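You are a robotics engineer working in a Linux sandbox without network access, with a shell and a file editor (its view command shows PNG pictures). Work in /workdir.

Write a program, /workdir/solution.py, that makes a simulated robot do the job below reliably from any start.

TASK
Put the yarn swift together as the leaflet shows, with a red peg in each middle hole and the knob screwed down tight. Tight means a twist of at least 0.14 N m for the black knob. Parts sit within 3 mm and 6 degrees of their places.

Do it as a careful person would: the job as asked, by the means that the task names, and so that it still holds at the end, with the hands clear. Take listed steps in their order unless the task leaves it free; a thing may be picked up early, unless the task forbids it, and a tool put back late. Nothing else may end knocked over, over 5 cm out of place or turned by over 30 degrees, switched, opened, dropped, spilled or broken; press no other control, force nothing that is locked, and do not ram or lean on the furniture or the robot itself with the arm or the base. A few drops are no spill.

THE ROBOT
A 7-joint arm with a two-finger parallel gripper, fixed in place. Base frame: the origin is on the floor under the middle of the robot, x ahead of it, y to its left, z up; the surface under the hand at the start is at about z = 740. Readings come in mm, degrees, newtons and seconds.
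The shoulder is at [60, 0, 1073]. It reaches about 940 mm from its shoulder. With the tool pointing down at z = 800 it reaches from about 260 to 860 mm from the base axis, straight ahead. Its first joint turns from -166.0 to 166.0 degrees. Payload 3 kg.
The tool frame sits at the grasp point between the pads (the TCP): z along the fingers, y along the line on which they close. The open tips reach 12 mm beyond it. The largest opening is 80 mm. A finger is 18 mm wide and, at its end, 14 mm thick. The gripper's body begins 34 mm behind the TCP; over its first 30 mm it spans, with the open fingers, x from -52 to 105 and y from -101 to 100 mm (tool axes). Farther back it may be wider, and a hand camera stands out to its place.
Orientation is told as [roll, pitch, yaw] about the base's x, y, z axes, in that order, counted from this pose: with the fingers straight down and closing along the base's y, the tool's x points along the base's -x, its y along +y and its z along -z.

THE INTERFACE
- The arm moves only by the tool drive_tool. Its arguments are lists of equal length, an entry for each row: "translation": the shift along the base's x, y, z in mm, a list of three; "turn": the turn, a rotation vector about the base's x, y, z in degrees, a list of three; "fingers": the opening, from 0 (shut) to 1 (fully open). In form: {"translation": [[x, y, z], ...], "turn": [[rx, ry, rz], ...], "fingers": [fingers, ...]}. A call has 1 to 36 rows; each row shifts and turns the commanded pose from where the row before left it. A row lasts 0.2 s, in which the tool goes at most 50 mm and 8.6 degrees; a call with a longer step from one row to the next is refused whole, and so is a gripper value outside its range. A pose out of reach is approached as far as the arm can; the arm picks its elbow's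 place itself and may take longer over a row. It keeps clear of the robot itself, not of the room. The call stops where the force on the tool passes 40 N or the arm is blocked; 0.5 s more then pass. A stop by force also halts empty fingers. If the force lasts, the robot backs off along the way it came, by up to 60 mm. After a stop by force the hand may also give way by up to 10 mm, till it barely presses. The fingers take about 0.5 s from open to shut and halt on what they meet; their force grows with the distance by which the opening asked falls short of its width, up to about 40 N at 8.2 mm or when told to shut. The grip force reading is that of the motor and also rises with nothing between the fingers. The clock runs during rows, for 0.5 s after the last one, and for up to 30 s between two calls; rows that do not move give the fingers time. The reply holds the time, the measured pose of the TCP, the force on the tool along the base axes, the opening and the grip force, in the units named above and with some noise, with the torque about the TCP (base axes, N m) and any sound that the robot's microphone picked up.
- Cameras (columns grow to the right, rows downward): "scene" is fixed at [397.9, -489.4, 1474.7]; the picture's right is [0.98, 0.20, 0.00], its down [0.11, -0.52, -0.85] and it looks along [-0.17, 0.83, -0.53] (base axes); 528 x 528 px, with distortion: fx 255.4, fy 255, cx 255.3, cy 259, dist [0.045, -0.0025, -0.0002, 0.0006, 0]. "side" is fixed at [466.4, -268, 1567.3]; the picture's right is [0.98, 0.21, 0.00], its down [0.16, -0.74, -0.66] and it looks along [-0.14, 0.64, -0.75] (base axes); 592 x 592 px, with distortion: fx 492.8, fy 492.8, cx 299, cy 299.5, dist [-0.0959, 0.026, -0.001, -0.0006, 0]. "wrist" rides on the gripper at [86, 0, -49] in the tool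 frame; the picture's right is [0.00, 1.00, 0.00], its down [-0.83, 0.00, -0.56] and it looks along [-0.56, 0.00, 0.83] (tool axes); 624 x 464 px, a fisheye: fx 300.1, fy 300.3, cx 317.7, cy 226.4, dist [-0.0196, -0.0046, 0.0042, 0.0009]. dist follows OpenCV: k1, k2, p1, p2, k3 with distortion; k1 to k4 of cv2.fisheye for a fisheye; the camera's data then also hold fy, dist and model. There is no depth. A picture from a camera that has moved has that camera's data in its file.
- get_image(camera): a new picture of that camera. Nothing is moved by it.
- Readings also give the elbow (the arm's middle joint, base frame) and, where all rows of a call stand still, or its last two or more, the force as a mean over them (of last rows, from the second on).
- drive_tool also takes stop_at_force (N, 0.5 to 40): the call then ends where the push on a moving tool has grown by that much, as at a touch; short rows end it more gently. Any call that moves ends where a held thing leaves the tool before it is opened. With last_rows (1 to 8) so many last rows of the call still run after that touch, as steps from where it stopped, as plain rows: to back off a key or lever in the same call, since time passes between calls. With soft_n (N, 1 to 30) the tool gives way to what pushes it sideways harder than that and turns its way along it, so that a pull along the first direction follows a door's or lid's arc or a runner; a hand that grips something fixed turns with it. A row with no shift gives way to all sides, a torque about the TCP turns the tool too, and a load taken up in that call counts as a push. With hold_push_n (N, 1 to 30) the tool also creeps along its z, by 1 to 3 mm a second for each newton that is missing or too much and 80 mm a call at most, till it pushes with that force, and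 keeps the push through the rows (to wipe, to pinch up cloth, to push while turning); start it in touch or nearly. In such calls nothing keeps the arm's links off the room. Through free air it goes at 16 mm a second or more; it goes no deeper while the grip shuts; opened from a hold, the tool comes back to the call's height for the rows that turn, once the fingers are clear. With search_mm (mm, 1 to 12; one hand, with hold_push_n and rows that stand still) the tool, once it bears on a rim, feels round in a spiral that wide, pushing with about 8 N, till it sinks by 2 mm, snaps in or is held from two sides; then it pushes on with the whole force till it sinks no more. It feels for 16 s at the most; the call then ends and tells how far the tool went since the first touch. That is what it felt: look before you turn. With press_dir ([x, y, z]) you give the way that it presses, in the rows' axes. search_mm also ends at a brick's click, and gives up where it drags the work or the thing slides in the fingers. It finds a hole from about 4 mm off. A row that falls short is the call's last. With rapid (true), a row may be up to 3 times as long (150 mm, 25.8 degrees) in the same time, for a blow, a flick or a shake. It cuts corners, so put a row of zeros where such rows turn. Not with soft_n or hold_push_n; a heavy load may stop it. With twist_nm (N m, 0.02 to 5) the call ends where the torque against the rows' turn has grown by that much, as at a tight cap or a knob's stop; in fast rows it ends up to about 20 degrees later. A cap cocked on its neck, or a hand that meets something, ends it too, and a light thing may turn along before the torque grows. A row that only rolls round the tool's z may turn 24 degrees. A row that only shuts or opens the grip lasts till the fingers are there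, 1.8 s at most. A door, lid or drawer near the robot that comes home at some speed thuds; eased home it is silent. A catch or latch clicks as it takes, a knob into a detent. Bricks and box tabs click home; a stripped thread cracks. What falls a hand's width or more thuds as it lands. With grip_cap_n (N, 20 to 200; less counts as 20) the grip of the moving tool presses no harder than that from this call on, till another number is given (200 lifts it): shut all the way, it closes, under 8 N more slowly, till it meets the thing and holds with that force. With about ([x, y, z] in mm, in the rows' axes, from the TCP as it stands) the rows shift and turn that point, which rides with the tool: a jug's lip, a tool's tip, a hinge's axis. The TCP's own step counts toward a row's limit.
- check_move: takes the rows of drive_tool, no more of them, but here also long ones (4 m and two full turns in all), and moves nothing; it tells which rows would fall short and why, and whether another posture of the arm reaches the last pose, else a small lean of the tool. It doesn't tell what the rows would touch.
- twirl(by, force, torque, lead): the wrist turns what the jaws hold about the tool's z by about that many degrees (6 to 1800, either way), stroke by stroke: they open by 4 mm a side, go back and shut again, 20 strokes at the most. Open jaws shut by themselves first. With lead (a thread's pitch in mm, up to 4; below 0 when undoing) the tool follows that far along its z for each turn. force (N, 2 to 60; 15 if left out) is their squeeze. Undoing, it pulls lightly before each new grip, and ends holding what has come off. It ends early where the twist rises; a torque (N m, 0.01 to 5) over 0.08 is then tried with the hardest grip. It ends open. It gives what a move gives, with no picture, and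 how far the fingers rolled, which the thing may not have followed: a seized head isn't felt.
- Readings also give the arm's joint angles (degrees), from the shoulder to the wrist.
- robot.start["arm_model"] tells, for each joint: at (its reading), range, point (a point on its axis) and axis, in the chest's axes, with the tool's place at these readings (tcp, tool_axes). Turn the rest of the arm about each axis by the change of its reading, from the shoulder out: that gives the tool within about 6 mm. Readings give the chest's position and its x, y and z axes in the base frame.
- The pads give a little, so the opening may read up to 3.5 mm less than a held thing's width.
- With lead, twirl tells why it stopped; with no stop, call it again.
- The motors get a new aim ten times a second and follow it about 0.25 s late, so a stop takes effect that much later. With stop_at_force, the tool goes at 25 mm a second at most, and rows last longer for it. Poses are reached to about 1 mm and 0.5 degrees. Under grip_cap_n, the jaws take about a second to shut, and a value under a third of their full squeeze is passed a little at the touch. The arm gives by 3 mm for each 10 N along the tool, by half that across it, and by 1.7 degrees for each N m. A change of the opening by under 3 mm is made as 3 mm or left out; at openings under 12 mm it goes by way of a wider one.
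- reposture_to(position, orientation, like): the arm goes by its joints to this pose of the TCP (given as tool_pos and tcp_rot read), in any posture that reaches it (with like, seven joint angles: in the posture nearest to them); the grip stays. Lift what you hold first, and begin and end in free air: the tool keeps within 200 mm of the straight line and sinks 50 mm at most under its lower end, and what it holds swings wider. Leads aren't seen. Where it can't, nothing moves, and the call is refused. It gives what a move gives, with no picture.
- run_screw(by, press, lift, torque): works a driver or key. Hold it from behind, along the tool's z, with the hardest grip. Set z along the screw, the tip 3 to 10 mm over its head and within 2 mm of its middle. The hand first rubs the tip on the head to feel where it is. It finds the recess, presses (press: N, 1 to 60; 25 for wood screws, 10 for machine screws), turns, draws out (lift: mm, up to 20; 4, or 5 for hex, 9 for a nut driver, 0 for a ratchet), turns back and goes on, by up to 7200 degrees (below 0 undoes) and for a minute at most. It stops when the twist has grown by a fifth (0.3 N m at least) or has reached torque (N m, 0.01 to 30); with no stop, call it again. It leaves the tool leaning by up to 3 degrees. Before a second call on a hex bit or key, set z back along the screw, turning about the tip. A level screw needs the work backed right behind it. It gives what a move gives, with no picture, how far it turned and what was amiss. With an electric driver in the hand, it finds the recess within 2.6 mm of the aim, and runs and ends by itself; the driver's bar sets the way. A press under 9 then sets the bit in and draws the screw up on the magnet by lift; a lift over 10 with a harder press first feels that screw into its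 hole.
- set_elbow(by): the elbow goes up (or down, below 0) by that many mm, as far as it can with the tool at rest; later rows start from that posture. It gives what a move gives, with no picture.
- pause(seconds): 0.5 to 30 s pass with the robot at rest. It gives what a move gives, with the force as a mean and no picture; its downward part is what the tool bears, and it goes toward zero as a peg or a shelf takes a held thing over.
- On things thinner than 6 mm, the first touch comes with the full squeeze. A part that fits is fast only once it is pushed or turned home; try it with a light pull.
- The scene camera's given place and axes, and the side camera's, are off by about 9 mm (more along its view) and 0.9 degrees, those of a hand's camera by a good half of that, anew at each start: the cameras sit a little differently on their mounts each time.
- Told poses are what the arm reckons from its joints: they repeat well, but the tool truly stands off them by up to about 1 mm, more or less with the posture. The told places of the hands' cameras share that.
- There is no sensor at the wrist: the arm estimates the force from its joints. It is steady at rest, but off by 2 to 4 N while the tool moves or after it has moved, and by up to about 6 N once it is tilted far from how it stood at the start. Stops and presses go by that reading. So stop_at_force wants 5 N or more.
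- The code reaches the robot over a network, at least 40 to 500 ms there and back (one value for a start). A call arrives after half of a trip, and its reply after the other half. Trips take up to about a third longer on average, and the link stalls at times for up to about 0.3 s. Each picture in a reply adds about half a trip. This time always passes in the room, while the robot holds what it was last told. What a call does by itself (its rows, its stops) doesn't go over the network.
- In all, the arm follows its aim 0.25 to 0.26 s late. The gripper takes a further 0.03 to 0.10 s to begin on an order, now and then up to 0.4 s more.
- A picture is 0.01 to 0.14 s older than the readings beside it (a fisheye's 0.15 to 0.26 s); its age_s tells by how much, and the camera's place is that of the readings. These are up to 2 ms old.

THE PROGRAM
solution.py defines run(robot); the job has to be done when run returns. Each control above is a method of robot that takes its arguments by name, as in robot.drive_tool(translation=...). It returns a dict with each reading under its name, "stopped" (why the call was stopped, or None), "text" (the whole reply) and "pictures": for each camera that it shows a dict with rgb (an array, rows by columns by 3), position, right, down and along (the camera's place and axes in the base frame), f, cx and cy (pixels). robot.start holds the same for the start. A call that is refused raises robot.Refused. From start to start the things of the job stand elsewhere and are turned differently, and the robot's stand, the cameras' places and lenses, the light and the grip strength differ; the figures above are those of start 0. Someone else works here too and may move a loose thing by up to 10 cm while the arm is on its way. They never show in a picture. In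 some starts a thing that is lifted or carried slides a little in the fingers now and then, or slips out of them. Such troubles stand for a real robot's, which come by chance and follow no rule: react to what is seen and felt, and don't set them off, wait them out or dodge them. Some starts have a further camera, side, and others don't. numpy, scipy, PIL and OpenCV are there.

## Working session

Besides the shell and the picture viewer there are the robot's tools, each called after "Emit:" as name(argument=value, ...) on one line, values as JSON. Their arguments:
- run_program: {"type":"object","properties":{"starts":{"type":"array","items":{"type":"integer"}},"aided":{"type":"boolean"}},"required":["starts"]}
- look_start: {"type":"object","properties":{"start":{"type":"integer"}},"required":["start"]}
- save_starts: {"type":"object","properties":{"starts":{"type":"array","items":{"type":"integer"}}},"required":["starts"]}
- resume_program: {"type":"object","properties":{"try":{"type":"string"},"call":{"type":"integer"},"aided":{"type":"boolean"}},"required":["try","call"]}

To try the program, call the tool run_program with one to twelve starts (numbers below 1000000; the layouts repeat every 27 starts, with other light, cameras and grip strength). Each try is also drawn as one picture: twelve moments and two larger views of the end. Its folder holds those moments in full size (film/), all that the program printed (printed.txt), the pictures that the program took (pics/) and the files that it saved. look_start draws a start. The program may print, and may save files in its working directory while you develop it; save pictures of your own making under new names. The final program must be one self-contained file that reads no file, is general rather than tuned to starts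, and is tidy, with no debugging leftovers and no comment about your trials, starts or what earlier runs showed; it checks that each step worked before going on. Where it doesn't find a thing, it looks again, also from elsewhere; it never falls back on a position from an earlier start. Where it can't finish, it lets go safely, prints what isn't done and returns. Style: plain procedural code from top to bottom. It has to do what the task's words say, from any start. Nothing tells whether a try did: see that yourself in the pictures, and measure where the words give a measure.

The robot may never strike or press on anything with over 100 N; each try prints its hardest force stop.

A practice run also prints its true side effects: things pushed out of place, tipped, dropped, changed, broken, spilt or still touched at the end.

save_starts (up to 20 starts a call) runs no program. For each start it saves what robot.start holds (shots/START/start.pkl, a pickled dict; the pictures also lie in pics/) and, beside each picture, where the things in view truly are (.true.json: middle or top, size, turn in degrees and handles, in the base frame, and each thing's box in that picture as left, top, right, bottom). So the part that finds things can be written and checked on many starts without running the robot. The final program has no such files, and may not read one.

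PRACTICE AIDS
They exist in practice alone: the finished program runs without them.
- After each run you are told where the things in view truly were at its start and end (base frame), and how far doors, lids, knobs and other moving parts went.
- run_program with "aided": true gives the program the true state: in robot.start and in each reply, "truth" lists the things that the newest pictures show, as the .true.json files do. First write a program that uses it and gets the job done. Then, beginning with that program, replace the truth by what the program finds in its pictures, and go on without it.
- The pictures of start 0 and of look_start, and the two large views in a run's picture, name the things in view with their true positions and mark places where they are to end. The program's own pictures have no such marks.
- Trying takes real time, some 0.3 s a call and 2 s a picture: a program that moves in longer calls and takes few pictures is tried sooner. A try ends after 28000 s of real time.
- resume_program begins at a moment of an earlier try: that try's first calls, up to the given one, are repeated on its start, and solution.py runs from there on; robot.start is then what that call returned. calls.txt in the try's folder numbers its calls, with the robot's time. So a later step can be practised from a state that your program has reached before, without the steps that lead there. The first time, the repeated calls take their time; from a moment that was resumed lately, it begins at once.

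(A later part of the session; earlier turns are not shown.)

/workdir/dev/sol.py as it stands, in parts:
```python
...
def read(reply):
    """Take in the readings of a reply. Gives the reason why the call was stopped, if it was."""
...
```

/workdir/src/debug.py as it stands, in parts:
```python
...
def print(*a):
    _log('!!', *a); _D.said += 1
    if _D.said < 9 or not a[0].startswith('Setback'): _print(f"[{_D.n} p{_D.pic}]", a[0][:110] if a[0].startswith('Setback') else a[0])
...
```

```bash
cd /workdir; cat src/6_*.py src/7_*.py src/debug.py
```

```text
# ---------------------------------------------------------------- making room

CROSS_YAWS = np.arange(0, 180, 5)
AWKWARD, HOPELESS = 60, 400


def want(length, good, poor):
    """A cost that is nothing where a length is good or better, and 10 where it is poor."""
    return 10 * np.maximum((good - length) / (good - poor), 0) ** 2


def gaps_to(things, spots, above=-5):
    """How far spots on the table are from the parts of things that stand higher than this."""
    points = np.concatenate([skin(item) for item in things])
    return cKDTree(points[points[:, 2] > state.table + above, :2]).query(spots)[0]


def spots_around(item, margin):
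    """Spots near a thing that lie by a margin inside the area known to be table."""
    spots = item.pose[:2, 3] + np.mgrid[-360:361:15, -360:361:15].reshape(2, -1).T
    return spots[(spots @ state.ground.equations[:, :2].T + state.ground.equations[:, 2]).max(1) < -margin]


def bar_gaps(points, site):
    """For each yaw of an arm on a spindle at this site: how near it comes to these points."""
    x, y = (np.reshape(points, (-1, 3))[:, :2] - site).T
    cos, sin = np.cos(np.radians(CROSS_YAWS))[:, None], np.sin(np.radians(CROSS_YAWS))[:, None]
    return np.maximum(abs(x * cos + y * sin) - 205, abs(y * cos - x * sin) - 15).min(1, initial=500)


def cross_costs(site, wanted):
    """For each yaw of the dark arm: how awkward the cross would stand at this site.

    The wanted things have to be taken from the table beside it.
    """
    paper = skin(state.leaflet)
    paper = paper[abs(paper[:, 2] - state.table - 55) < 12]
    pegs = [peg.pose[:3, 3] for peg in state.pegs if peg.base is state.block]
    ways = np.c_[np.cos(np.radians(CROSS_YAWS)), np.sin(np.radians(CROSS_YAWS))]
    holes = norm(site - SHOULDER[:2] + np.multiply.outer(MIDDLE_HOLES, ways), axis=2)
    either = (want(bar_gaps(paper, site), 30, 12) + want(bar_gaps(pegs, site), 75, 40)
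              + want(holes.max(0), 762, 785) + want(holes.min(0), 340, 290)
              + want(bar_gaps([place(item.pose, (0, 0, item.waist)) for item in wanted], site), 150, 120))
    if not state.knob.base:
        either += np.minimum(want(bar_gaps(state.knob.pose[:3, 3], site), 115, 20), 3)
    costs = either + np.roll(either, len(either) // 2)
    if not state.dark.base or state.pale in wanted:
        costs += want(bar_gaps(skin(state.pale)[::7], site), 35, 15)
        costs += want(bar_gaps(state.pale.pose[:3, 3], site), 130, 112)
    return costs


def shoves(way_to_go, turn, step):
    """The changes of pose that take the foot along the table or turn the cross, step by step."""
    centre = pose(*state.foot.pose[:3, 3])
    count = int(max(norm(way_to_go), 2 * abs(turn)) / step) + 2
    return [pose(*share * way_to_go) @ centre @ pose(yaw=share * turn) @ inv(centre)
            for share in np.linspace(0, 1, count + 1)[1:]]


def can_shove(way_to_go, turn):
    """Whether the swift would keep clear of all things, or at least get no nearer to those it touches."""
    swift, around = family(state.foot), others(state.foot)
    least = np.minimum(clearances(swift, around) - 2, 5)
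    return all((clearances([Thing(item.name, item.pieces, change @ item.pose) for item in swift], around)
                > least).all() for change in shoves(way_to_go, turn, 12))


def handle_for(way_to_go, turn):
    """What best to take hold of for a shove, and the outlook for that. None if nothing will do."""
    def outlook(item):
        stages = [change @ item.pose for change in shoves(way_to_go, turn, 40)]
        # The fingers should close along the way, so that one of them pushes.
        return lambda grip: {spin: max(stance(item, at, grip, around, {spin: 0})[0] for at in stages)
                             + 40 * abs((item.pose @ pose(yaw=spin))[:2, 0] @ unit(way_to_go))
                             for spin in item.turns}

    around, arms = others(state.foot), [arm for arm in (state.dark, state.pale) if arm.base]
    handles = arms if turn else [state.knob] if state.tight else arms or [state.foot]
    cost, item = min(((plan_grip(item, outlook(item))[0], item) for item in handles), key=lambda option: option[0])
    return (item, outlook(item)) if cost < np.inf else None


def shove(way_to_go, turn, handle, outlook):
    """Slide the foot over the table, as it is too heavy to be lifted safely, or turn the cross."""
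    foot = state.foot
    reach_for(handle, outlook)
    close_on(handle)
    start = state.tool
    stopped = drive([change @ start for change in shoves(way_to_go, turn, 6)])
    at = state.tool @ inv(start) @ foot.pose
    put(foot, pose(*at[:2, 3], foot.pose[2, 3], yaw=angles(at)[2]))
    open_to(handle.width + ROOM)
    move(raised(state.tool, HOVER))
    sight(foot, look())
    if stopped:
        raise Setback(f"the swift could not be moved: {stopped}")


def make_room(wanted=()):
    """Choose where and how the cross is to lie, and slide or turn the swift if that is worth it."""
    foot, here = state.foot, state.foot.pose[:2, 3]
    turns = ((CROSS_YAWS - angles(state.dark.pose)[2] + 90) % 180 - 90) * bool(state.dark.base)
    turns[abs(turns) <= 2.5] = 0
    costs = cross_costs(here, wanted) + np.where(turns, 6 + abs(turns) / 15, 0)
    options = [(cost, 0 * here, index) for index, cost in enumerate(costs)]
    staying = costs[turns == 0].min()

    spots, around = spots_around(foot, 45), others(foot)
    small = [item for item in (state.collar, state.knob) if not item.base]
    costs = (10 + norm(spots - here, axis=1) / 25 + want(gaps_to(around, spots) - 70, 28, 16)
             + sum(want(gaps_to([item], spots) - 70, 40, 20) for item in small))
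    gaps = gaps_to(around, np.linspace(here + 0 * spots, spots, 12))
    passable = gaps[1:].min(0) > np.minimum(76, gaps[0] - 2)
    for cost, site in zip(costs[passable], spots[passable]):
        if cost < staying:
            by_yaw = cost + cross_costs(site, wanted) + np.where(turns, np.inf, 0)
            options.append((by_yaw.min(), site - here, by_yaw.argmin()))

    for _, way_to_go, index in sorted(options, key=lambda option: option[0]):
        state.cross_yaw = CROSS_YAWS[index]
        if not (way_to_go.any() or turns[index]):
            return
        handle = can_shove(way_to_go, turns[index]) and handle_for(way_to_go, turns[index])
        if handle:
            shove(way_to_go, turns[index], *handle)
            return


def is_handy(item, coming=()):
    """Whether a thing can well be lifted from straight above, also once these things are in place."""
    around = [*others(item), *coming]
    return (clearances([Thing(item.name, item.pieces, raised(item.pose, 45))], around).min() > 15
            and any(stance(item, item.pose, grip, around, any_turn(item, cost))[0] < 16 for cost, grip in grips_on(item)))


def handy_spots(item, coming=()):
    """Poses on the table near a small thing, with room for the hand all round, the best first."""
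    around, spots, more = [*others(item), *coming], spots_around(item, 5), 50 * has_fallen(item)
    distance = norm(spots - SHOULDER[:2], axis=1)
    costs = (norm(spots - item.pose[:2, 3], axis=1) / 60 + want(distance, 710 - more, 770) + want(distance, 380 + 3 * more, 300)
             + want(gaps_to(around, spots), 60 + more, 40) + want(gaps_to(around, spots, 40), 135 + more, 80))
    for _ in range(6):
        spot = spots[costs.argmin()]
        costs[norm(spots - spot, axis=1) < 80] = np.inf
        yield pose(*spot, state.table)


def lying(item, spot, yaw, pitch):
    """The pose in which a round thing touches the table at a spot, leaning so far toward a bearing."""
    at = spot @ pose(pitch=pitch, yaw=yaw) @ pose(z=-item.waist)
    return raised(at, -height_over_table([Thing(item.name, item.pieces, at)]))


def make_handy(item, outlook):
    """Get the swift out of a thing's way, and lay the thing anew until it can be used as it lies."""
    def cost(start, goal):
        """The cost of taking it from one pose to another on the table, or else to its seat."""
        before, item.pose = item.pose, start
        total = plan_grip(item, outlook if goal is None else bound_for(item, goal, any_turn(item)))[0]
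        item.pose = before
        return min(total, HOPELESS)

    for _ in range(4):
        here, pitch = item.pose, lean(item.pose) * has_fallen(item)
        if not is_handy(item) and (state.dark.base or pitch or cost(here, None) == HOPELESS):
            make_room([item])
        upset = pitch and item.stands
        if len(item.turns) == 2 or (not upset and cost(here, None) < AWKWARD):
            return
        options = []
        for spot in handy_spots(item):
            for yaw in range(0, 360, 30) if pitch else [0]:
                # An upset thing is set down past its tipping point and drops onto its next side.
                tipped = lying(item, spot, yaw, 120 if pitch > 135 else 16) if upset else None
                laid = lying(item, spot, yaw, pitch)
                options += [(cost(here, tipped), tipped), (AWKWARD + cost(here, laid) + cost(laid, tipped) / 2, laid)]
            total, goal = min(options, key=lambda option: option[0])
            if total < 2 * AWKWARD:
                break
        if goal is None or total >= HOPELESS:
            return
        shift(item, goal)


# ---------------------------------------------------------------- the job

SPINDLE_TIP = (0, 0, 81)
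COLLAR_SEAT, ARM_SEAT, KNOB_SEAT = 34, 48, 70
THREAD_PITCH = 1.25

# The twists (N m) asked for, round after round. The lower one is for fingers that slip on the knob.
TWISTS = 5 * [0.32] + 2 * [0.22]


def slide_on(item, height, turns):
    """Put a part over the spindle and down to this height on the foot."""
    insert(item, state.foot, SPINDLE_TIP, dict.fromkeys(turns, 0), SPINDLE_TIP[2] - height, 12, 1.5)
    leave_seated()


def mount_dark_arm():
    """Put the dark arm on, after moving the knob if the cross would come to be in its way."""
    foot, knob = state.foot, state.knob
    make_room()
    cross = [Thing("arm", PALE_ARM, pose(*foot.pose[:2, 3], state.table + ARM_SEAT, yaw=state.cross_yaw + yaw))
             for yaw in (0, 90)]
    if not (has_fallen(knob) or is_handy(knob, cross)):
        shift(knob, next(handy_spots(knob, cross)))
    slide_on(state.dark, ARM_SEAT, state.cross_yaw - angles(foot.pose)[2] + np.array([0, 180]))


def mount_pale_arm():
    make_room()
    slide_on(state.pale, ARM_SEAT, angles(inv(state.foot.pose) @ state.dark.pose)[2] + np.array([90, 270]))


def start_knob():
    """Set the knob on the end of the thread."""
    insert(state.knob, state.foot, SPINDLE_TIP, any_turn(state.knob), 3.5, 6, 2)
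    leave_seated()


def tighten_knob():
    """Screw the knob down until it takes the twist and stands on the spindle's shoulder."""
    knob, foot = state.knob, state.foot
    reach_for(knob, lambda grip: any_turn(knob, 0 if lean(grip @ DOWN) < 1 else np.inf))
    for twist in TWISTS:
        state.opening = knob.width + 10
        stopped = read(state.robot.twirl(by=720, force=20, torque=twist, lead=THREAD_PITCH))
        open_to(knob.width + ROOM)
        height = state.tool[2, 3] - foot.pose[2, 3] - knob.grips[0][1]
        put(knob, foot.pose @ pose(z=np.clip(height, KNOB_SEAT, 78)))
        view = look()
        sight(foot, view)
        if fit(knob, [view], THREADED) < 0.5:
            knob.base, knob.known = None, False
            raise Setback("the knob has come off the spindle")
        height = knob.pose[2, 3] - foot.pose[2, 3]
        if stopped and "twist" in stopped and height < KNOB_SEAT + 1.5:
            state.tight = True
            move(raised(state.tool, HOVER))
            return
        move(pose(*place(foot.pose, (0, 0, height + knob.grips[0][1])), yaw=angles(state.tool @ DOWN)[2]) @ DOWN)
    raise Setback("the knob does not get tight")


def empty_holes():
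    """The middle holes without a peg, as arm and place along it."""
    return [(arm, x) for arm in (state.dark, state.pale) for x in MIDDLE_HOLES
            if not any(peg.base is arm and x * place(inv(arm.pose), peg.pose[:3, 3])[0] > 0 for peg in state.pegs)]


def set_peg():
    """Put one more peg in: fallen and near pegs first, and into holes far from the block first."""
    def feasible(peg, arm, x):
        return plan_grip(peg, bound_for(peg, levelled(arm.pose @ pose(x, 0, 5)), PEG_TURNS))[0] < np.inf

    holes = sorted(empty_holes(), key=lambda spot: -norm(place(spot[0].pose, (spot[1], 0, 0)) - state.block.pose[:3, 3]))
    pegs = sorted((peg for peg in state.pegs if peg.base in (None, state.block)),
                  key=lambda peg: (bool(peg.base), norm(peg.pose[:3, 3] - state.foot.pose[:3, 3])))
    choices = [(peg, arm, x) for peg in pegs for arm, x in holes]
    choice = next((choice for choice in choices if feasible(*choice)), None)
    if not choice:
        make_room([peg for peg in pegs if not peg.base])
    peg, arm, x = choice or choices[0]
    plug_in(peg, arm, (x, 0, 20), 15)


def inspect():
    """Look at the finished swift from above."""
    distance, bearing = polar(state.foot.pose)[:2]
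    views = [overview(bearing + offset, distance - 120) for offset in (-8, 8)]
    if not confirm(state.foot, views):
        raise Setback("the swift is not as it was left")
    for peg in state.pegs:
        if fit(peg, views, LEANING) < 0.4:
            peg.base, peg.known = None, False
            raise Setback(f"the {peg.name} has left its hole")


def assemble():
    """Do the steps of the leaflet that are still to be done."""
    if not state.collar.base:
        make_room()
        slide_on(state.collar, COLLAR_SEAT, state.collar.turns)
    if not state.dark.base:
        mount_dark_arm()
    if not state.pale.base:
        mount_pale_arm()
    # Notched together, the two arms move as one.
    state.pale.base = state.dark
    if not state.knob.base:
        start_knob()
    if not state.tight:
        tighten_knob()
    while empty_holes():
        set_peg()
    inspect()


def free_hand():
    """Lift the hand and put back what it holds. Failing that, lower the thing until it rests."""
    move(raised(state.tool, HOVER * (state.tool[2, 3] < state.table + 200)))
    for remedy in (return_to_block, carry_back, lower_and_release):
        try:
            if state.held:
                remedy()
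        except Setback as trouble:
            print(f"Setback: {trouble}")


def regroup():
    """Free the hand and see how things stand now."""
    if state.ground is None:
        survey()
    else:
        free_hand()
        look_around()


def give_up():
    """Free the hand and tell what is not done."""
    try:
        free_hand()
    except (Setback, state.robot.Refused) as trouble:
        print(f"Setback: {trouble}")
    left = [f"the {item.name} is not on" for item in (state.collar, state.dark, state.pale, state.knob)
            if not item.base]
    left += ["the knob is not tight"] * (not state.tight)
    left += [f"{len(empty_holes())} middle holes have no peg"] * bool(empty_holes())
    print("Not done: " + ("; ".join(left) or "the last check failed"))


def run(robot):
    vars(state).update(robot=robot, held=None, opening=80, mount=None, told_mount=None, table=NOMINAL_TABLE,
                       ground=None, tight=False, setbacks=0)
    lay_out_kit()
    read(robot.pause(seconds=0.5))
    while state.setbacks < 15:
        try:
            regroup()
            assemble()
            print("The yarn swift is put together.")
            return
        except (Setback, robot.Refused) as trouble:
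            print(f"Setback: {trouble}")
            state.setbacks += 1
    give_up()


# ================================================================ DEBUG (not part of the final program)
import time as _time, traceback as _tb, pickle as _pk
np.set_printoptions(precision=2, suppress=True, linewidth=200)
_D = SimpleNamespace(log=None, n=0, pic=0, truth={}, clock=0, said=0, snaps=[])
_NM = {'foot': 'swift foot', 'dark arm': 'dark lower arm', 'pale arm': 'pale upper arm', 'collar': 'brass collar', 'knob': 'black knob', 'peg block': 'peg block'}
_MID = {'foot': 41, 'dark arm': 10, 'pale arm': 10, 'collar': 7, 'knob': 15, 'peg block': 9}
def _log(*a):
    _D.log.write(f"[{_D.n} p{_D.pic} {_D.clock:.0f}s] " + " ".join(str(x) for x in a) + "\n"); _D.log.flush()
def _six(m): return np.r_[m[:3, 3], angles(m)].round(2)
def _err(item):
    name = 'red peg' if item.name.startswith('peg ') and item.name != 'peg block' else _NM.get(item.name)
    mid = place(item.pose, (0, 0, _MID.get(item.name, 54)))
    ts = [t for t in _D.truth or [] if t['name'] == name]
    if not ts: return ''
    t = min(ts, key=lambda t: norm(mid - t['centre']))
    return f"err {(mid - t['centre']).round(1)} tilt {t['tilt']}"
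class _Robot:
    def __init__(s, r): s.r = r; s.Refused = r.Refused; s.start = r.start
    def __getattr__(s, k):
        def call(**kw):
            rep = getattr(s.r, k)(**kw); _D.n += 1
            if 'clock' in rep: _D.clock = rep['clock']
            if k == 'get_image':
                _D.pic += 1; _D.truth = rep.get('truth')
                _D.snaps.append((_D.n, _D.pic, _snap()))
            elif k != 'pause':
                odd = {a: b for a, b in rep.items() if a not in ('clock', 'tool_pos', 'tcp_rot', 'wrist_force', 'wrist_torque', 'finger_gap', 'finger_force', 'joint angles', 'elbow', "joints allow a turn about the tool's z of", 'mean force', 'text', 'pictures', 'truth', 'chest position', 'chest axes') and b is not None}
                _log('  >', k[:5], len(kw.get('fingers', [])), kw.get('stop_at_force', ''), rep['tool_pos'], rep['tcp_rot'], 'F', rep['wrist_force'], 'gap', rep['finger_gap'], str(odd or '').replace('the force on the tool changed by as much as was asked', 'TOUCH')[:160 if 'asked;' not in str(odd) else 40])
            return rep
        return call
def _snap():
    d = {k: v for k, v in vars(state).items() if k in ('opening', 'mount', 'told_mount', 'table', 'tight', 'tool', 'gap', 'cross_yaw', 'setbacks', 'bias')}
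    d['ground'] = None if state.ground is None else state.ground.points[state.ground.vertices]
    d['held'] = state.held and state.held.name
    d['things'] = [(t.name, t.pose, t.base and t.base.name, t.known, None, t.seat and (t.seat[0].name, t.seat[1]), None) for t in state.things]
    return d
def _restore(d):
    by = {t.name: t for t in state.things}
    for name, at, base, known, origin, seat, source in d['things']:
        vars(by[name]).update(pose=at, base=by.get(base), known=known, origin=origin, seat=seat and (by[seat[0]], seat[1]), source=by.get(source))
    vars(state).update({k: v for k, v in d.items() if k not in ('things', 'held', 'ground')})
    state.held = by.get(d['held']); state.ground = None if d['ground'] is None else ConvexHull(d['ground'])
def _wrap(name, after=None, before=None):
    f = globals()[name]
    def g(*a, **k):
        if before: before(*a, **k)
        t = _time.process_time(); r = f(*a, **k)
        if after: after(r, _time.process_time() - t, *a, **k)
        return r
    globals()[name] = g
_wrap('fit', lambda r, t, item, views, play, *a, **k: (r < 0.5 and len(views) > 1) or _log('   fit', item.name, len(views), 'held' if item is state.held else '', f"q {r:.2f}", _six(inv(state.tool @ DOWN) @ item.pose) if item is state.held else _six(item.pose), _err(item) if len(views) == 1 else ''))
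_wrap('calibrate', lambda r, t, *a: _log('calibrate', f"{r:.2f} table {state.table:.2f}", np.r_[difference(state.told_mount, state.mount)].round(2)))
_wrap('stencil_matches', lambda r, t, views, item, level, *a: _log('   stencil', item.name, level, [(round(float(s), 2), _six(p)[[0, 1, 5]].tolist()) for s, p in r]))
_wrap('plan_grip', lambda r, t, item, *a, **k: r[1] is None or _log('plan_grip', item.name, round(r[0], 1), None if r[1] is None else _six(r[1] @ DOWN)[[0, 2, 4]], r[2], f"{t:.1f}s"))
_wrap('route', lambda r, t, goal: _log('  route', [c[[0, 1, 2, 4, 5]].round().astype(int).tolist() for c in r], f"{t:.1f}s"))
_wrap('best_turn', lambda r, t, *a: _log('best_turn', r))
_wrap('feel', lambda r, t, goal, force: _log('feel', r, difference(state.tool, goal)[0].round(1)))
_wrap('make_room', lambda r, t, *a: _log('cross yaw', state.cross_yaw, cross_costs(state.foot.pose[:2, 3], *(a or [()])).min().round(1), f"{t:.1f}s"))
for _n in ('pick', 'insert', 'shift', 'find', 'check_seat'):
    _wrap(_n, before=lambda item, *a, _n=_n, **k: _log('==', _n, item.name, _six(a[0]) if _n == 'shift' else ''))
_wrap('shove', before=lambda *a: _log('== shove', *a[:2], a[2].name))
for _n in ('regroup', 'tighten_knob', 'inspect', 'set_down', 'leave_seated', 'return_to_block', 'carry_back', 'lower_and_release'):
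    _wrap(_n, before=lambda *a, _n=_n, **k: _log('==', _n))
_DROPS = []
_drive = drive
def drive(poses, **options):
    it = state.held
    name = it and (it.name if not it.name.startswith('peg') else 'peg')
    if it and name in _D.drops and 8 < len(poses) < 37 and not options and it.seat:
        if name == 'peg' and _D.rng.random() < 0.4 and len(empty_holes()) > 1: return _drive(poses, **options)
        _D.drops.remove(name)
        k = int(len(poses) * _D.rng.uniform(0.2, 0.9)); poses = poses[:k + 4]
        steps = [difference(a, b) for a, b in zip([state.tool, *poses], poses)]
        _log('== DROP', it.name, k, len(poses))
        state.robot.drive_tool(translation=[s.tolist() for s, _ in steps], turn=[t.tolist() for _, t in steps], fingers=[0 if i < k else (it.width + 14) / 80 for i in range(len(steps))])
        state.robot.pause(seconds=1); rep = state.robot.pause(seconds=0.5); rep['finger_gap'] = 0
        read(rep)
    return _drive(poses, **options)
_print = print
def print(*a):
    _log('!!', *a); _D.said += 1
    if _D.said < 9 or not a[0].startswith('Setback'): _print(f"[{_D.n} p{_D.pic}]", a[0][:110] if a[0].startswith('Setback') else a[0])
_run = run
def run(robot):
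    _D.log = open('log.txt', 'w'); _D.drops = list(_DROPS); _D.rng = np.random.default_rng(int(np.sum(robot.start['pictures']['wrist']['rgb'][::7, ::7])) if 'wrist' in robot.start.get('pictures', {}) else 0)
    try:
        _run(_Robot(robot))
    except Exception:
        print(_tb.format_exc()[-1500:])
    finally:
        _pk.dump(_D.snaps, open('snaps.pkl', 'wb'))
        _print(f"calls {_D.n} pics {_D.pic} clock {_D.clock:.0f} cpu {_time.process_time():.0f}")
```

```bash
cd /workdir; cat dev/odd.py; cat dev/lg; dev/py dev/odd.py 034
```

```text
Run 026 (61-71,73) unaided 12/12. Knob: pads slip at ~0.5 Nm, no crack; TWISTS now 0.32.
Arm flipping (dev/exp_roll.py, resume 025_start55 call 122 upside-down, 025_start54 call 116 on side): roll+drop and roll+nudge both fail for upside-down.
"""per insertion: pictures and tries; only the odd ones are listed"""
import sys,glob,re
for d in sorted(glob.glob(f'/workdir/runs/{sys.argv[1]}*'),key=lambda s:int(s.split('start')[1])):
    L=open(d+'/log.txt').read().split('\n'); out=[]; cur=None
    def close():
        if cur and (cur['t']>2 or cur['p']>7): out.append(f"{cur['n']}@{cur['c']}:{cur['p']}p/{cur['t']}f")
    lets=0
    for l in L:
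        m=re.match(r'\[(\d+) p(\d+) \d+s\] (.*)',l)
        if not m: continue
        c,t=m[1],m[3]
        if t.startswith('== insert'): close(); cur=dict(n=t[10:].strip().replace(' ',''),c=c,p=0,t=0,on=False)
        elif t.startswith('best_turn') and cur: cur['on']=True
        elif t.startswith(('== leave','== regroup')): close(); cur=None
        elif cur and cur['on'] and ' held ' in t: cur['p']+=1
        elif cur and cur['on'] and t.startswith('feel'): cur['t']+=1
        if 'passed its limit' in t: out.append(f'STOP@{c}')
        if 'heard' in t: out.append(f'HEARD@{c}')
        if 'blocked' in t: out.append(f'BLOCKED@{c}')
        if 'out of reach' in t and 'set_e' not in t: out.append(f'REACH@{c}')
        q=re.search(r'fit (.*?) 1 (held)? ?q ([\d.]+)',t)
        if q and 0.3<float(q[3])<0.68: out.append(f'q{q[3]}:{q[1]}@{c}')
        if t.startswith('!! Setback'): out.append(f'SB@{c}')
    tw=[re.search(r"rolled': ([\d.]+)",l)[1][:-2] for l in L if '> twirl' in l]
    if len(tw)>4: out.append('twirls '+','.join(tw))
    if out: print(d.split('_start')[1],' '.join(out[:14]),'...'*(len(out)>14))
#!/bin/bash
# dev/lg run from to : log lines between call numbers
awk -v a=${2:-0} -v b=${3:-99999} '{n=substr($1,2)+0; if(n>=a&&n<=b) print}' /workdir/runs/$1/log.txt | sed 's/stopped in row/row/; s/  */ /g' | cut -c1-${4:-175}
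74 q0.67:collar@60 knob@135:7p/3f 
76 q0.63:dark arm@78 q0.67:dark arm@78 
77 STOP@46 
80 SB@24 
82 q0.45:foot@99 SB@99 q0.52:dark arm@107 q0.66:pale arm@170 palearm@147:8p/3f peg1@359:23p/12f 
84 q0.67:collar@63 
85 q0.66:dark arm@70 
```

```bash
cd /workdir; dev/lg runs/034_start77 36 70 230
```

```text
awk: fatal: cannot open file `/workdir/runs/runs/034_start77/log.txt' for reading: No such file or directory
```

```bash
cd /workdir; dev/lg 034_start77 34 62 230; echo; echo ------; dev/lg 034_start82 355 440 170 | grep -v "stencil\|route\|plan_grip" | head -120
```

```text
[34 p9 61s] > drive 6 [386.9, 613.7, 786.5] [-0.1, -0.2, 103.3] F [0.9, 1.9, -2.7] gap 36.0 
[36 p10 62s] fit collar 1 held q 0.75 [ 0.19 0.78 -16.63 0.03 -0.48 -0.03] 
[36 p10 62s] best_turn 90
[36 p10 62s] route [[696, 62, 787, 0, 41], [696, 62, 837, 0, 41], [558, 62, 863, 0, 35], [558, 62, 863, 0, 35]] 0.1s
[37 p10 65s] > drive 11 [319.6, 494.2, 863.6] [0.0, 0.5, 97.2] F [1.4, 2.8, -2.2] gap 36.0 
[39 p11 66s] fit collar 1 held q 0.75 [ 0.23 0.78 -16.64 0.09 -0.61 -0.02] 
[39 p11 66s] fit foot 1 q 0.88 [318.38 495.94 739.84 0. -0. 6.9 ] 
[40 p11 68s] > drive 2 [319.9, 495.2, 842.2] [-0.4, 0.8, 96.7] F [1.1, 2.1, -0.1] gap 36.0 
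[42 p12 69s] fit collar 1 held q 0.74 [ 0.21 0.75 -16.64 0.08 -0.51 -0.03] 
[42 p12 69s] fit foot 1 q 0.88 [318.69 495.84 739.75 -0. -0. 6.9 ] 
[43 p12 71s] > drive 7 6 [319.2, 495.5, 833.4] [-0.1, 0.3, 97.1] F [1.4, 0.3, -1.1] gap 36.0 
[43 p12 71s] feel False [0.2 0.4 0.5]
[44 p12 75s] > drive 14 12 [319.6, 495.5, 790.8] [-0.2, 0.2, 97.1] F [3.1, 1.9, 1.2] gap 35.8 
[44 p12 75s] feel False [-0.2 0.4 -1.9]
[44 p12 75s] == leave_seated
[45 p12 76s] > drive 1 [319.5, 495.4, 790.8] [-0.1, 0.3, 97.1] F [3.3, 2.1, -0.2] gap 40.8 
[46 p12 78s] > drive 3 7 [319.5, 495.3, 787.4] [-0.1, 0.3, 97.1] F [2.2, 2.2, 1.2] gap 40.8 {'stopped': 'row 3: the force on the tool passed its limit at 40 N (the readings are from after the stop); the commanded pose is now the m
[46 p12 78s] feel True [0.1 0.2 0.9]
[47 p12 79s] > drive 1 [319.5, 495.2, 787.4] [-0.1, 0.3, 97.1] F [2.2, 2.4, 0.7] gap 55.7 {'stops so far': '1, the hardest at 40 N'}
[49 p13 80s] fit collar 1 q 0.68 [318.65 495.85 773.99 0.17 -1.02 97.37] 
[50 p13 82s] > drive 6 [319.7, 495.3, 847.6] [-0.1, 0.3, 97.1] F [1.6, 1.5, -0.5] gap 55.7 {'stops so far': '1, the hardest at 40 N'}
[52 p14 84s] fit foot 1 q 0.88 [318.4 495.86 740.18 -0. -0. 6.9 ] 
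[52 p14 84s] == check_seat collar 
[52 p14 84s] fit collar 1 q 0.72 [318.49 495.82 774.22 0.57 -3.23 96.26] 
[52 p14 84s] cross yaw 35 0.0 0.0s
[52 p14 84s] == insert dark arm 
[52 p14 84s] == pick dark arm 
[52 p14 84s] plan_grip dark arm 10.3 [70. 17. -0.] 0 0.0s
[52 p14 84s] route [[560, 62, 848, 0, 35], [560, 62, 867, 0, 35], [623, 49, 867, 0, 0], [623, 49, 817, 0, 0]] 0.1s
[53 p14 87s] > drive 13 [469.7, 468.8, 816.1] [-0.1, 0.1, 49.1] F [1.0, 1.9, -0.4] gap 49.9 {'stops so far': '1, the hardest at 40 N'}
[55 p15 88s] fit dark arm 1 q 0.76 [422.82 417.87 739.93 -0. -0. 49.03] 
[56 p15 90s] > drive 2 [468.9, 470.7, 796.8] [-0.1, 0.0, 49.1] F [0.5, 0.8, -0.1] gap 49.9 {'stops so far': '1, the hardest at 40 N'}
[57 p15 93s] > drive 13 9 [468.8, 470.9, 757.1] [-0.1, 0.0, 49.1] F [0.0, 1.7, -0.2] gap 49.9 {'stops so far': '1, the hardest at 40 N'}
[57 p15 93s] feel False [-0.1 -0.2 -0.2]
[59 p16 94s] fit dark arm 1 q 0.82 [422.04 418.1 740.26 0. 0. 48.75] 
[60 p16 96s] > drive 1 [468.0, 469.8, 756.7] [0.1, -0.4, 48.6] F [0.6, 1.5, 0.7] gap 49.9 {'stops so far': '1, the hardest at 40 N'}
[61 p16 96s] > drive 1 [468.0, 470.0, 756.9] [0.1, -0.4, 48.7] F [0.6, 1.6, 0.8] gap 29.8 {'stops so far': '1, the hardest at 40 N'}
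[62 p16 98s] > drive 6 [468.5, 470.5, 787.5] [0.0, -0.3, 48.6] F [1.0, 2.1, -2.9] gap 30.0 {'stops so far': '1, the hardest at 40 N'}

------
[356 p91 651s] fit peg 2 1 q 0.88 [370.32 381.21 793.85 -0.22 -0.16 163.78] 
[357 p91 653s] > drive 6 [369.9, 380.9, 926.9] [-0.4, -9.7, 164.7] F [0.6, 1.0, -2.9] gap 35.8 
[359 p92 654s] fit foot 1 q 0.92 [407.81 521.48 740.18 -0.06 -0.1 0.36] 
[359 p92 654s] fit dark arm 1 q 0.91 [407.76 521.5 788.21 -0.24 -0.11 74.83] 
[359 p92 654s] == check_seat peg 2 
[359 p92 654s] fit peg 2 1 q 0.88 [369.8 381.83 793.36 -0.05 -0.24 164.6 ] 
[359 p92 654s] == insert peg 1 
[359 p92 654s] == pick peg 1 
[360 p92 661s] > drive 25 [868.8, 272.9, 884.2] [-0.2, -30.2, 34.1] F [0.6, -0.2, -1.8] gap 35.8 
[361 p92 662s] > set_e 0 [868.8, 272.8, 884.5] [-0.2, -30.2, 34.1] F [0.6, -0.2, -1.7] gap 35.8 {'out of reach, approached as far as the arm can': 'row 1'}
[363 p93 664s] fit peg block 1 q 0.94 [801.33 306.75 740.55 -0.01 0.06 153.69] 
[363 p93 664s] fit peg 1 1 q 0.88 [868.55 273.43 745.52 0.24 -0.01 153.69] 
[364 p93 665s] > drive 2 [868.3, 273.6, 863.4] [-0.2, -30.2, 33.6] F [0.1, -0.8, -1.5] gap 35.8 
[365 p93 668s] > drive 13 9 [869.1, 274.2, 823.5] [-0.1, -29.8, 33.5] F [0.4, -1.7, -2.2] gap 35.8 
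[365 p93 668s] feel False [-0.4 -0.5 0. ]
[367 p94 669s] fit peg block 1 q 0.93 [801.2 306.88 740.61 -0.01 0.06 153.66] 
[367 p94 669s] fit peg 1 1 q 0.88 [868.19 273.42 745.86 -0.04 0.09 153.66] 
[368 p94 671s] > drive 1 [868.4, 273.4, 823.7] [-0.1, -29.8, 34.1] F [-0.3, -0.9, -0.7] gap 35.8 
[369 p94 672s] > drive 1 [868.4, 273.5, 823.9] [0.5, -29.9, 33.8] F [0.4, -0.6, -1.8] gap 15.8 
[370 p94 674s] > drive 6 [867.6, 273.6, 853.9] [0.5, -29.9, 33.7] F [-0.1, -0.9, -2.0] gap 15.8 
[372 p95 675s] fit peg 1 1 held q 0.89 [-39.77 0.54 -64.69 -0.16 31.22 0.03] 
[372 p95 675s] best_turn 270
[373 p95 680s] > drive 22 [548.9, 484.0, 910.8] [-0.2, -31.4, 75.2] F [0.2, -0.5, -1.7] gap 15.8 
[374 p95 682s] > set_e 0 [548.9, 484.0, 910.6] [-0.2, -31.3, 75.1] F [1.3, 0.0, -2.4] gap 15.8 {'out of reach, approached as far as the arm can': 'row 1'}
[376 p96 683s] fit peg 1 1 held q 0.89 [-39.11 0.83 -65.74 -0.02 30.63 -0.01] 
[376 p96 683s] fit foot 1 q 0.95 [408.24 522.7 739.73 -0.09 -0.11 0.46] 
[376 p96 683s] fit dark arm 1 q 0.96 [408.18 522.74 787.86 -0.3 0.08 74.86] 
[376 p96 683s] fit pale arm 1 q 0.93 [408.21 522.51 787.7 -0.26 0.19 165.18] 
[377 p96 684s] > drive 2 [549.3, 485.9, 888.9] [-0.1, -30.6, 75.1] F [1.5, -0.3, -1.2] gap 15.8 
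[379 p97 686s] fit peg 1 1 held q 0.88 [-39.49 0.84 -65.22 -0.01 31.03 0. ] 
[379 p97 686s] fit foot 1 q 0.94 [408.13 522.51 740.12 -0.09 -0.11 0.44] 
[379 p97 686s] fit dark arm 1 q 0.94 [408.06 522.55 788.33 -0.23 0.12 74.87] 
[379 p97 686s] fit pale arm 1 q 0.94 [408.07 522.29 788.08 -0.25 0.1 165.28] 
[380 p97 688s] > drive 7 6 [549.5, 484.9, 880.6] [-0.2, -31.3, 75.6] F [1.5, -0.6, -0.8] gap 15.8 
[380 p97 688s] feel False [-0.4 0.5 0.5]
[381 p97 690s] > drive 8 6 [549.5, 485.5, 879.4] [-0.1, -31.3, 75.6] F [2.0, 0.4, 0.6] gap 15.8 {'stopped': "row 3: TOUCH; th
[381 p97 690s] feel True [ -0.4 -0.1 -13.8]
[382 p97 691s] > drive 1 [548.7, 484.6, 887.6] [0.0, -30.6, 75.1] F [0.0, -0.6, -2.7] gap 15.8 
[384 p98 692s] fit peg 1 1 held q 0.89 [-39.71 0.86 -64.89 -0.01 31.28 -0. ] 
[384 p98 692s] fit foot 1 q 0.95 [407.47 521.63 740.16 -0.06 -0.09 0.98] 
[384 p98 692s] fit dark arm 1 q 0.94 [407.41 521.65 788.4 -0.12 0.02 75.48] 
[384 p98 692s] fit pale arm 1 q 0.93 [407.43 521.47 788.42 -0.24 -0.04 165.74] 
[385 p98 693s] > drive 1 [548.2, 485.6, 888.7] [0.3, -31.1, 75.4] F [0.3, -0.5, -2.1] gap 15.8 
[387 p99 695s] fit peg 1 1 held q 0.89 [-39.52 0.89 -65.16 0.02 31.07 -0.01] 
[387 p99 695s] fit foot 1 q 0.94 [407.46 521.81 740.1 -0.06 -0.09 1.01] 
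[387 p99 695s] fit dark arm 1 q 0.94 [407.4 521.82 788.34 -0.12 0.02 75.51] 
[387 p99 695s] fit pale arm 1 q 0.93 [407.41 521.68 788.48 -0.18 -0.04 165.67] 
[388 p99 696s] > drive 1 [548.6, 484.9, 888.9] [-0.2, -31.4, 75.7] F [1.2, 0.4, -2.8] gap 15.8 
[390 p100 697s] fit peg 1 1 held q 0.90 [-39.76 0.85 -64.88 -0.01 31.3 -0. ] 
[390 p100 697s] fit foot 1 q 0.95 [407.65 521.8 739.83 -0.06 -0.08 1.01] 
[390 p100 697s] fit dark arm 1 q 0.95 [407.59 521.8 788.03 -0.11 0. 75.53] 
[390 p100 697s] fit pale arm 1 q 0.94 [407.6 521.68 788.2 -0.15 -0.02 165.63] 
[391 p100 699s] > drive 1 [547.7, 485.3, 887.6] [-0.2, -31.4, 75.7] F [0.8, -0.5, -2.0] gap 15.8 
[393 p101 700s] fit peg 1 1 held q 0.89 [-39.79 0.85 -64.82 -0.01 31.3 -0. ] 
[393 p101 700s] fit foot 1 q 0.96 [407.49 521.84 740.23 -0.06 -0.07 1.01] 
[393 p101 700s] fit dark arm 1 q 0.95 [407.44 521.84 788.43 -0.05 0.02 75.58] 
[393 p101 700s] fit pale arm 1 q 0.93 [407.46 521.72 788.61 -0.18 -0.05 165.64] 
[394 p101 702s] > drive 1 [548.7, 485.4, 888.9] [0.3, -31.1, 75.9] F [2.3, -1.6, -1.3] gap 15.8 
[396 p102 703s] fit peg 1 1 held q 0.89 [-39.59 0.89 -65.12 0.02 31.13 -0.01] 
[396 p102 703s] fit foot 1 q 0.96 [407.55 522.01 740.04 -0.05 -0.07 1.03] 
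[396 p102 703s] fit dark arm 1 q 0.96 [407.49 522. 788.21 -0.06 -0.02 75.59] 
[396 p102 703s] fit pale arm 1 q 0.94 [407.5 521.89 788.4 -0.22 -0.03 165.62] 
[397 p102 706s] > drive 7 6 [548.5, 484.8, 881.2] [-0.2, -31.4, 75.7] F [2.1, -0.5, -1.2] gap 15.8 
[397 p102 706s] feel False [ 0.1 0. -0.2]
[398 p102 707s] > drive 8 6 [548.4, 485.9, 879.4] [-0.5, -31.0, 75.8] F [1.3, -0.8, -0.2] gap 15.8 {'stopped': "row 3: TOUCH; th
[398 p102 707s] feel True [ 0.2 -1.1 -13.9]
[399 p102 708s] > drive 1 [548.7, 483.7, 887.5] [0.3, -31.1, 75.5] F [1.5, -0.1, -1.8] gap 15.8 
[401 p103 709s] fit peg 1 1 held q 0.87 [-39.94 0.89 -64.63 0.01 31.44 -0.01] 
[401 p103 709s] fit foot 1 q 0.96 [407.57 521.69 740.12 -0.05 -0.06 0.92] 
[401 p103 709s] fit dark arm 1 q 0.95 [407.52 521.68 788.26 -0.02 -0.03 75.52] 
[401 p103 709s] fit pale arm 1 q 0.94 [407.56 521.59 788.53 -0.21 -0.04 165.46] 
[402 p103 710s] > drive 1 [549.0, 486.6, 888.9] [-0.2, -31.4, 75.7] F [1.4, -0.9, -2.4] gap 15.8 
[404 p104 712s] fit peg 1 1 held q 0.89 [-39.59 0.92 -65.2 0.04 31.03 -0.01] 
[404 p104 712s] fit foot 1 q 0.95 [407.4 521.96 740.02 -0.04 -0.05 0.92] 
[404 p104 712s] fit dark arm 1 q 0.95 [407.35 521.94 788.11 -0.01 -0.06 75.55] 
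[404 p104 712s] fit pale arm 1 q 0.94 [407.4 521.87 788.42 -0.21 -0.05 165.44] 
[405 p104 713s] > drive 1 [549.3, 486.6, 889.2] [-0.1, -30.9, 75.6] F [0.7, -1.2, -0.8] gap 15.8 
[407 p105 714s] fit peg 1 1 held q 0.90 [-39.7 0.82 -65.07 -0.03 31.15 0. ] 
[407 p105 714s] fit foot 1 q 0.94 [407.42 521.87 740.06 -0.05 -0.04 0.94] 
[407 p105 714s] fit dark arm 1 q 0.94 [407.36 521.86 788.13 -0.01 -0.04 75.57] 
[407 p105 714s] fit pale arm 1 q 0.94 [407.4 521.8 788.45 -0.18 -0.02 165.41] 
[408 p105 716s] > drive 1 [548.8, 487.6, 888.5] [0.0, -31.0, 75.5] F [2.1, -0.9, -0.6] gap 15.8 
[410 p106 717s] fit peg 1 1 held q 0.90 [-39.6 0.81 -65.14 -0.03 31.03 -0. ] 
[410 p106 717s] fit foot 1 q 0.94 [407.65 521.95 740.21 -0.04 -0.04 0.94] 
[410 p106 717s] fit dark arm 1 q 0.95 [407.6 521.92 788.27 0.02 -0.05 75.6 ] 
[410 p106 717s] fit pale arm 1 q 0.94 [407.64 521.87 788.58 -0.22 -0.04 165.41] 
[411 p106 719s] > drive 1 [547.9, 485.7, 888.2] [0.0, -31.0, 75.0] F [1.3, -0.5, -1.8] gap 15.8 
[413 p107 720s] fit peg 1 1 held q 0.89 [-39.35 0.75 -65.55 -0.06 30.72 0. ] 
[413 p107 720s] fit foot 1 q 0.96 [407.42 521.88 739.89 -0.05 -0.03 0.93] 
[413 p107 720s] fit dark arm 1 q 0.96 [407.36 521.86 787.95 0.03 -0.04 75.59] 
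[413 p107 720s] fit pale arm 1 q 0.94 [407.39 521.81 788.25 -0.22 -0.01 165.37] 
[414 p107 722s] > drive 7 6 [548.4, 486.7, 880.5] [0.0, -31.0, 75.5] F [1.5, -0.4, -2.4] gap 15.8 
[414 p107 722s] feel False [ 0.4 -0.5 0.7]
[415 p107 724s] > drive 8 6 [548.6, 487.1, 879.5] [0.0, -31.0, 75.5] F [1.4, 0.8, -0.5] gap 15.8 {'stopped': "row 3: TOUCH; th
[415 p107 724s] feel True [ 0.2 -0.9 -13.8]
[416 p107 725s] > drive 1 [549.1, 485.7, 887.6] [-0.3, -30.5, 75.7] F [1.3, -0.6, -2.2] gap 15.8 
[418 p108 726s] fit peg 1 1 held q 0.89 [-39.43 0.66 -65.39 -0.11 30.86 0.03] 
[418 p108 726s] fit foot 1 q 0.95 [407.3 521.81 740.17 -0.04 -0.02 0.72] 
[418 p108 726s] fit dark arm 1 q 0.95 [407.25 521.76 788.21 0.1 -0.07 75.44] 
[418 p108 726s] fit pale arm 1 q 0.94 [407.31 521.75 788.61 -0.2 -0.08 165.13] 
[419 p108 727s] > drive 1 [549.4, 484.3, 888.9] [0.6, -30.7, 74.8] F [1.2, 1.5, -3.7] gap 15.8 
[421 p109 728s] fit peg 1 1 held q 0.89 [-39.73 0.59 -64.96 -0.16 31.17 0.04] 
[421 p109 728s] fit foot 1 q 0.96 [407.61 521.75 740.1 -0.03 -0.01 0.71] 
[421 p109 728s] fit dark arm 1 q 0.95 [407.56 521.7 788.13 0.14 -0.11 75.47] 
[421 p109 728s] fit pale arm 1 q 0.93 [407.66 521.69 788.55 -0.2 -0.09 165.1 ] 
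[422 p109 730s] > drive 1 [549.0, 484.9, 889.0] [0.1, -31.0, 75.0] F [-0.2, 0.8, -3.1] gap 15.8 
[424 p110 731s] fit peg 1 1 held q 0.89 [-39.34 0.64 -65.53 -0.13 30.77 0.03] 
[424 p110 731s] fit foot 1 q 0.95 [407.35 522.02 739.99 -0.03 -0.01 0.73] 
[424 p110 731s] fit dark arm 1 q 0.95 [407.3 521.97 787.93 0.1 -0.13 75.49] 
[424 p110 731s] fit pale arm 1 q 0.94 [407.39 521.98 788.39 -0.21 -0.03 165.06] 
[425 p110 733s] > drive 1 [549.4, 483.8, 889.0] [0.1, -31.0, 75.0] F [-0.3, 0.8, -3.4] gap 15.8 
[427 p111 734s] fit peg 1 1 held q 0.90 [-39.57 0.61 -65.2 -0.14 31. 0.04] 
[427 p111 734s] fit foot 1 q 0.95 [407.66 522.14 740. -0.04 0. 0.72] 
[427 p111 734s] fit dark arm 1 q 0.94 [407.61 522.08 787.97 0.13 -0.11 75.49] 
[427 p111 734s] fit pale arm 1 q 0.94 [407.71 522.1 788.42 -0.2 -0.04 165.02] 
[428 p111 736s] > drive 1 [549.1, 485.3, 888.7] [0.1, -31.0, 75.0] F [-0.5, 1.2, -3.5] gap 15.8 
[430 p112 737s] fit peg 1 1 held q 0.88 [-39.36 0.65 -65.48 -0.12 30.74 0.01] 
[430 p112 737s] fit foot 1 q 0.95 [407.62 522.02 739.9 -0.03 0.01 0.74] 
[430 p112 737s] fit dark arm 1 q 0.95 [407.57 521.96 787.84 0.14 -0.13 75.52] 
[430 p112 737s] fit pale arm 1 q 0.93 [407.66 521.99 788.29 -0.23 -0.03 165.02] 
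```

```bash
cd /workdir; dev/lg 034_start82 372 500 170 | grep  "feel\|==\|!!\|fit peg 1 1  \|fit peg 1 1 q" | head -40; for d in runs/034_start* runs/026_start*; do awk '/== leave_seated/{n++} n==1 && /> drive 3 7/{print FILENAME, $0; exit}' $d/log.txt | cut -c1-110; done
```

```text
[380 p97 688s] feel False [-0.4 0.5 0.5]
[381 p97 690s] feel True [ -0.4 -0.1 -13.8]
[397 p102 706s] feel False [ 0.1 0. -0.2]
[398 p102 707s] feel True [ 0.2 -1.1 -13.9]
[414 p107 722s] feel False [ 0.4 -0.5 0.7]
[415 p107 724s] feel True [ 0.2 -0.9 -13.8]
[435 p113 743s] feel False [ 0.7 0.4 -0.6]
[436 p113 744s] feel True [ 0.6 -0.5 -14.2]
[443 p115 752s] feel False [-0.3 -0.3 -0.1]
[444 p115 753s] feel True [ -0.1 -0.6 -13.9]
[454 p118 763s] feel False [-0.1 -0.5 0.5]
[455 p118 765s] feel False [-0.6 -1.2 -0.9]
[456 p118 766s] == leave_seated
[458 p118 769s] feel False [ 0.2 -0.2 0. ]
[461 p119 771s] fit peg 1 1 q 0.87 [547.44 482.47 795. -0.42 1.06 74.19] 
[464 p120 774s] == check_seat peg 1 
[464 p120 774s] fit peg 1 1 q 0.88 [547.99 485.14 793.8 -0.25 -0.51 74.77] 
[464 p120 774s] == inspect
[471 p122 783s] !! The yarn swift is put together.
runs/034_start74/log.txt [57 p14 88s]   > drive 3 7 [509.5, 469.0, 787.3] [0.0, 0.4, 74.2] F [-0.9, 0.2, 3.6] 
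runs/034_start76/log.txt [57 p14 92s]   > drive 3 7 [479.3, 493.6, 787.6] [0.3, 0.5, 79.6] F [0.5, -0.6, 0.5] 
runs/034_start77/log.txt [46 p12 78s]   > drive 3 7 [319.5, 495.3, 787.4] [-0.1, 0.3, 97.1] F [2.2, 2.2, 1.2] 
runs/034_start81/log.txt [68 p17 106s]   > drive 3 7 [270.3, 669.9, 760.2] [0.3, -0.2, 105.1] F [-0.9, -0.7, 0
runs/034_start82/log.txt [57 p14 93s]   > drive 3 7 [408.8, 521.3, 787.8] [0.2, 0.6, 80.9] F [0.2, 0.0, -1.2] 
runs/034_start83/log.txt [69 p18 110s]   > drive 3 7 [497.5, 491.7, 788.1] [-0.1, 0.9, 73.2] F [0.6, -0.5, -0.
runs/034_start84/log.txt [57 p14 94s]   > drive 3 7 [446.7, 511.9, 787.6] [-0.3, 0.6, 89.1] F [-0.5, 1.4, 0.8]
runs/034_start86/log.txt [82 p20 132s]   > drive 3 7 [648.7, 342.6, 757.3] [-0.4, -0.2, 59.9] F [-0.2, -1.0, -
runs/026_start61/log.txt [84 p20 124s]   > drive 3 7 [741.1, 217.7, 759.0] [-0.3, 49.0, 179.8] F [0.9, -1.6, 2
runs/026_start62/log.txt [49 p13 76s]   > drive 3 7 [470.4, 498.3, 787.6] [-0.1, 0.4, 75.2] F [-1.6, -0.5, 0.2
runs/026_start63/log.txt [63 p16 119s]   > drive 3 7 [619.0, 332.9, 787.1] [0.0, 0.3, 66.0] F [0.2, 0.9, 2.3] 
runs/026_start66/log.txt [83 p22 130s]   > drive 3 7 [286.4, 597.0, 759.5] [-0.3, 0.0, 90.0] F [0.1, -0.6, 1.5
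runs/026_start67/log.txt [57 p14 86s]   > drive 3 7 [578.7, -146.6, 787.7] [0.2, 0.9, 14.1] F [0.4, 2.0, 1.1] 
runs/026_start69/log.txt [43 p11 80s]   > drive 3 7 [422.4, 413.0, 788.3] [-0.1, 0.5, 76.5] F [-1.9, -2.2, -0.
runs/026_start73/log.txt [43 p11 74s]   > drive 3 7 [485.7, 463.8, 788.9] [-0.5, 0.3, 72.5] F [1.4, -1.6, 1.0]
```

```bash
cd /workdir; cat > dev/tries.py <<'E'
"""per peg insertion: in-hand pitch, number of feels"""
import sys,glob,re
from collections import defaultdict
R=defaultdict(list)
for pre in sys.argv[1:]:
  for d in sorted(glob.glob(f'/workdir/runs/{pre}*')):
    try: L=open(d+'/log.txt').read().split('\n')
    except Exception: continue
    cur=None
    def close():
        if cur and cur.get('pitch') is not None: R[(cur['n'][:4],int(round(cur['pitch']/10))*10)].append((cur['t'],cur['p'],d.split('/')[-1],cur['c']))
    for l in L:
        m=re.match(r'\[(\d+) p(\d+) \d+s\] (.*)',l)
        if not m: continue
        c,t=m[1],m[3]
        if t.startswith('== insert'): close(); cur=dict(n=t[10:].strip().replace(' ',''),c=c,p=0,t=0,on=False); cur['n']='peg ' if cur['n'].startswith('peg') else cur['n']
        elif t.startswith('best_turn') and cur: cur['on']=True
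        elif t.startswith(('== leave','== regroup')): close(); cur=None
        elif cur and cur['on'] and ' held ' in t:
            cur['p']+=1; cur['pitch']=float(re.search(r'\[(.*)\]',t)[1].split()[4])
        elif cur and cur['on'] and t.startswith('feel'): cur['t']+=1
for k in sorted(R):
    v=R[k]; print(k,len(v),'mean pics %.1f'%(sum(x[1] for x in v)/len(v)),[x for x in v if x[0]>2])
E
dev/py dev/tries.py 024 025 026 034
```

```text
Traceback (most recent call last):
  File "/workdir/dev/tries.py", line 20, in <module>
    cur['p']+=1; cur['pitch']=float(re.search(r'\[(.*)\]',t)[1].split()[4])
                              ~~~~~^^^^^^^^^^^^^^^^^^^^^^^^^^^^^^^^^^^^^^^^
ValueError: could not convert string to float: '-0.4,'
```

```bash
cd /workdir; sed -i "s/elif cur and cur\['on'\] and ' held ' in t:/elif cur and cur['on'] and ' held q' in t:/" dev/tries.py; dev/py dev/tries.py 024 025 026 034
```

```text
('coll', 0) 32 mean pics 2.6 []
('coll', 10) 2 mean pics 3.0 []
('dark', -20) 1 mean pics 6.0 []
('dark', 0) 31 mean pics 7.0 [(10, 129, '025_start56', '117')]
('dark', 10) 1 mean pics 7.0 []
('knob', 0) 31 mean pics 3.7 [(11, 8, '024_start4', '150'), (3, 7, '034_start74', '135')]
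('pale', -10) 1 mean pics 6.0 []
('pale', 0) 29 mean pics 3.3 []
('pale', 10) 1 mean pics 8.0 [(3, 8, '034_start82', '147')]
('peg ', 0) 105 mean pics 3.1 [(4, 12, '025_start60', '387')]
('peg ', 10) 10 mean pics 2.9 []
('peg ', 20) 3 mean pics 3.7 []
('peg ', 30) 3 mean pics 9.0 [(12, 23, '034_start82', '359')]
('peg ', 50) 2 mean pics 7.0 [(6, 11, '024_start8', '304')]
```

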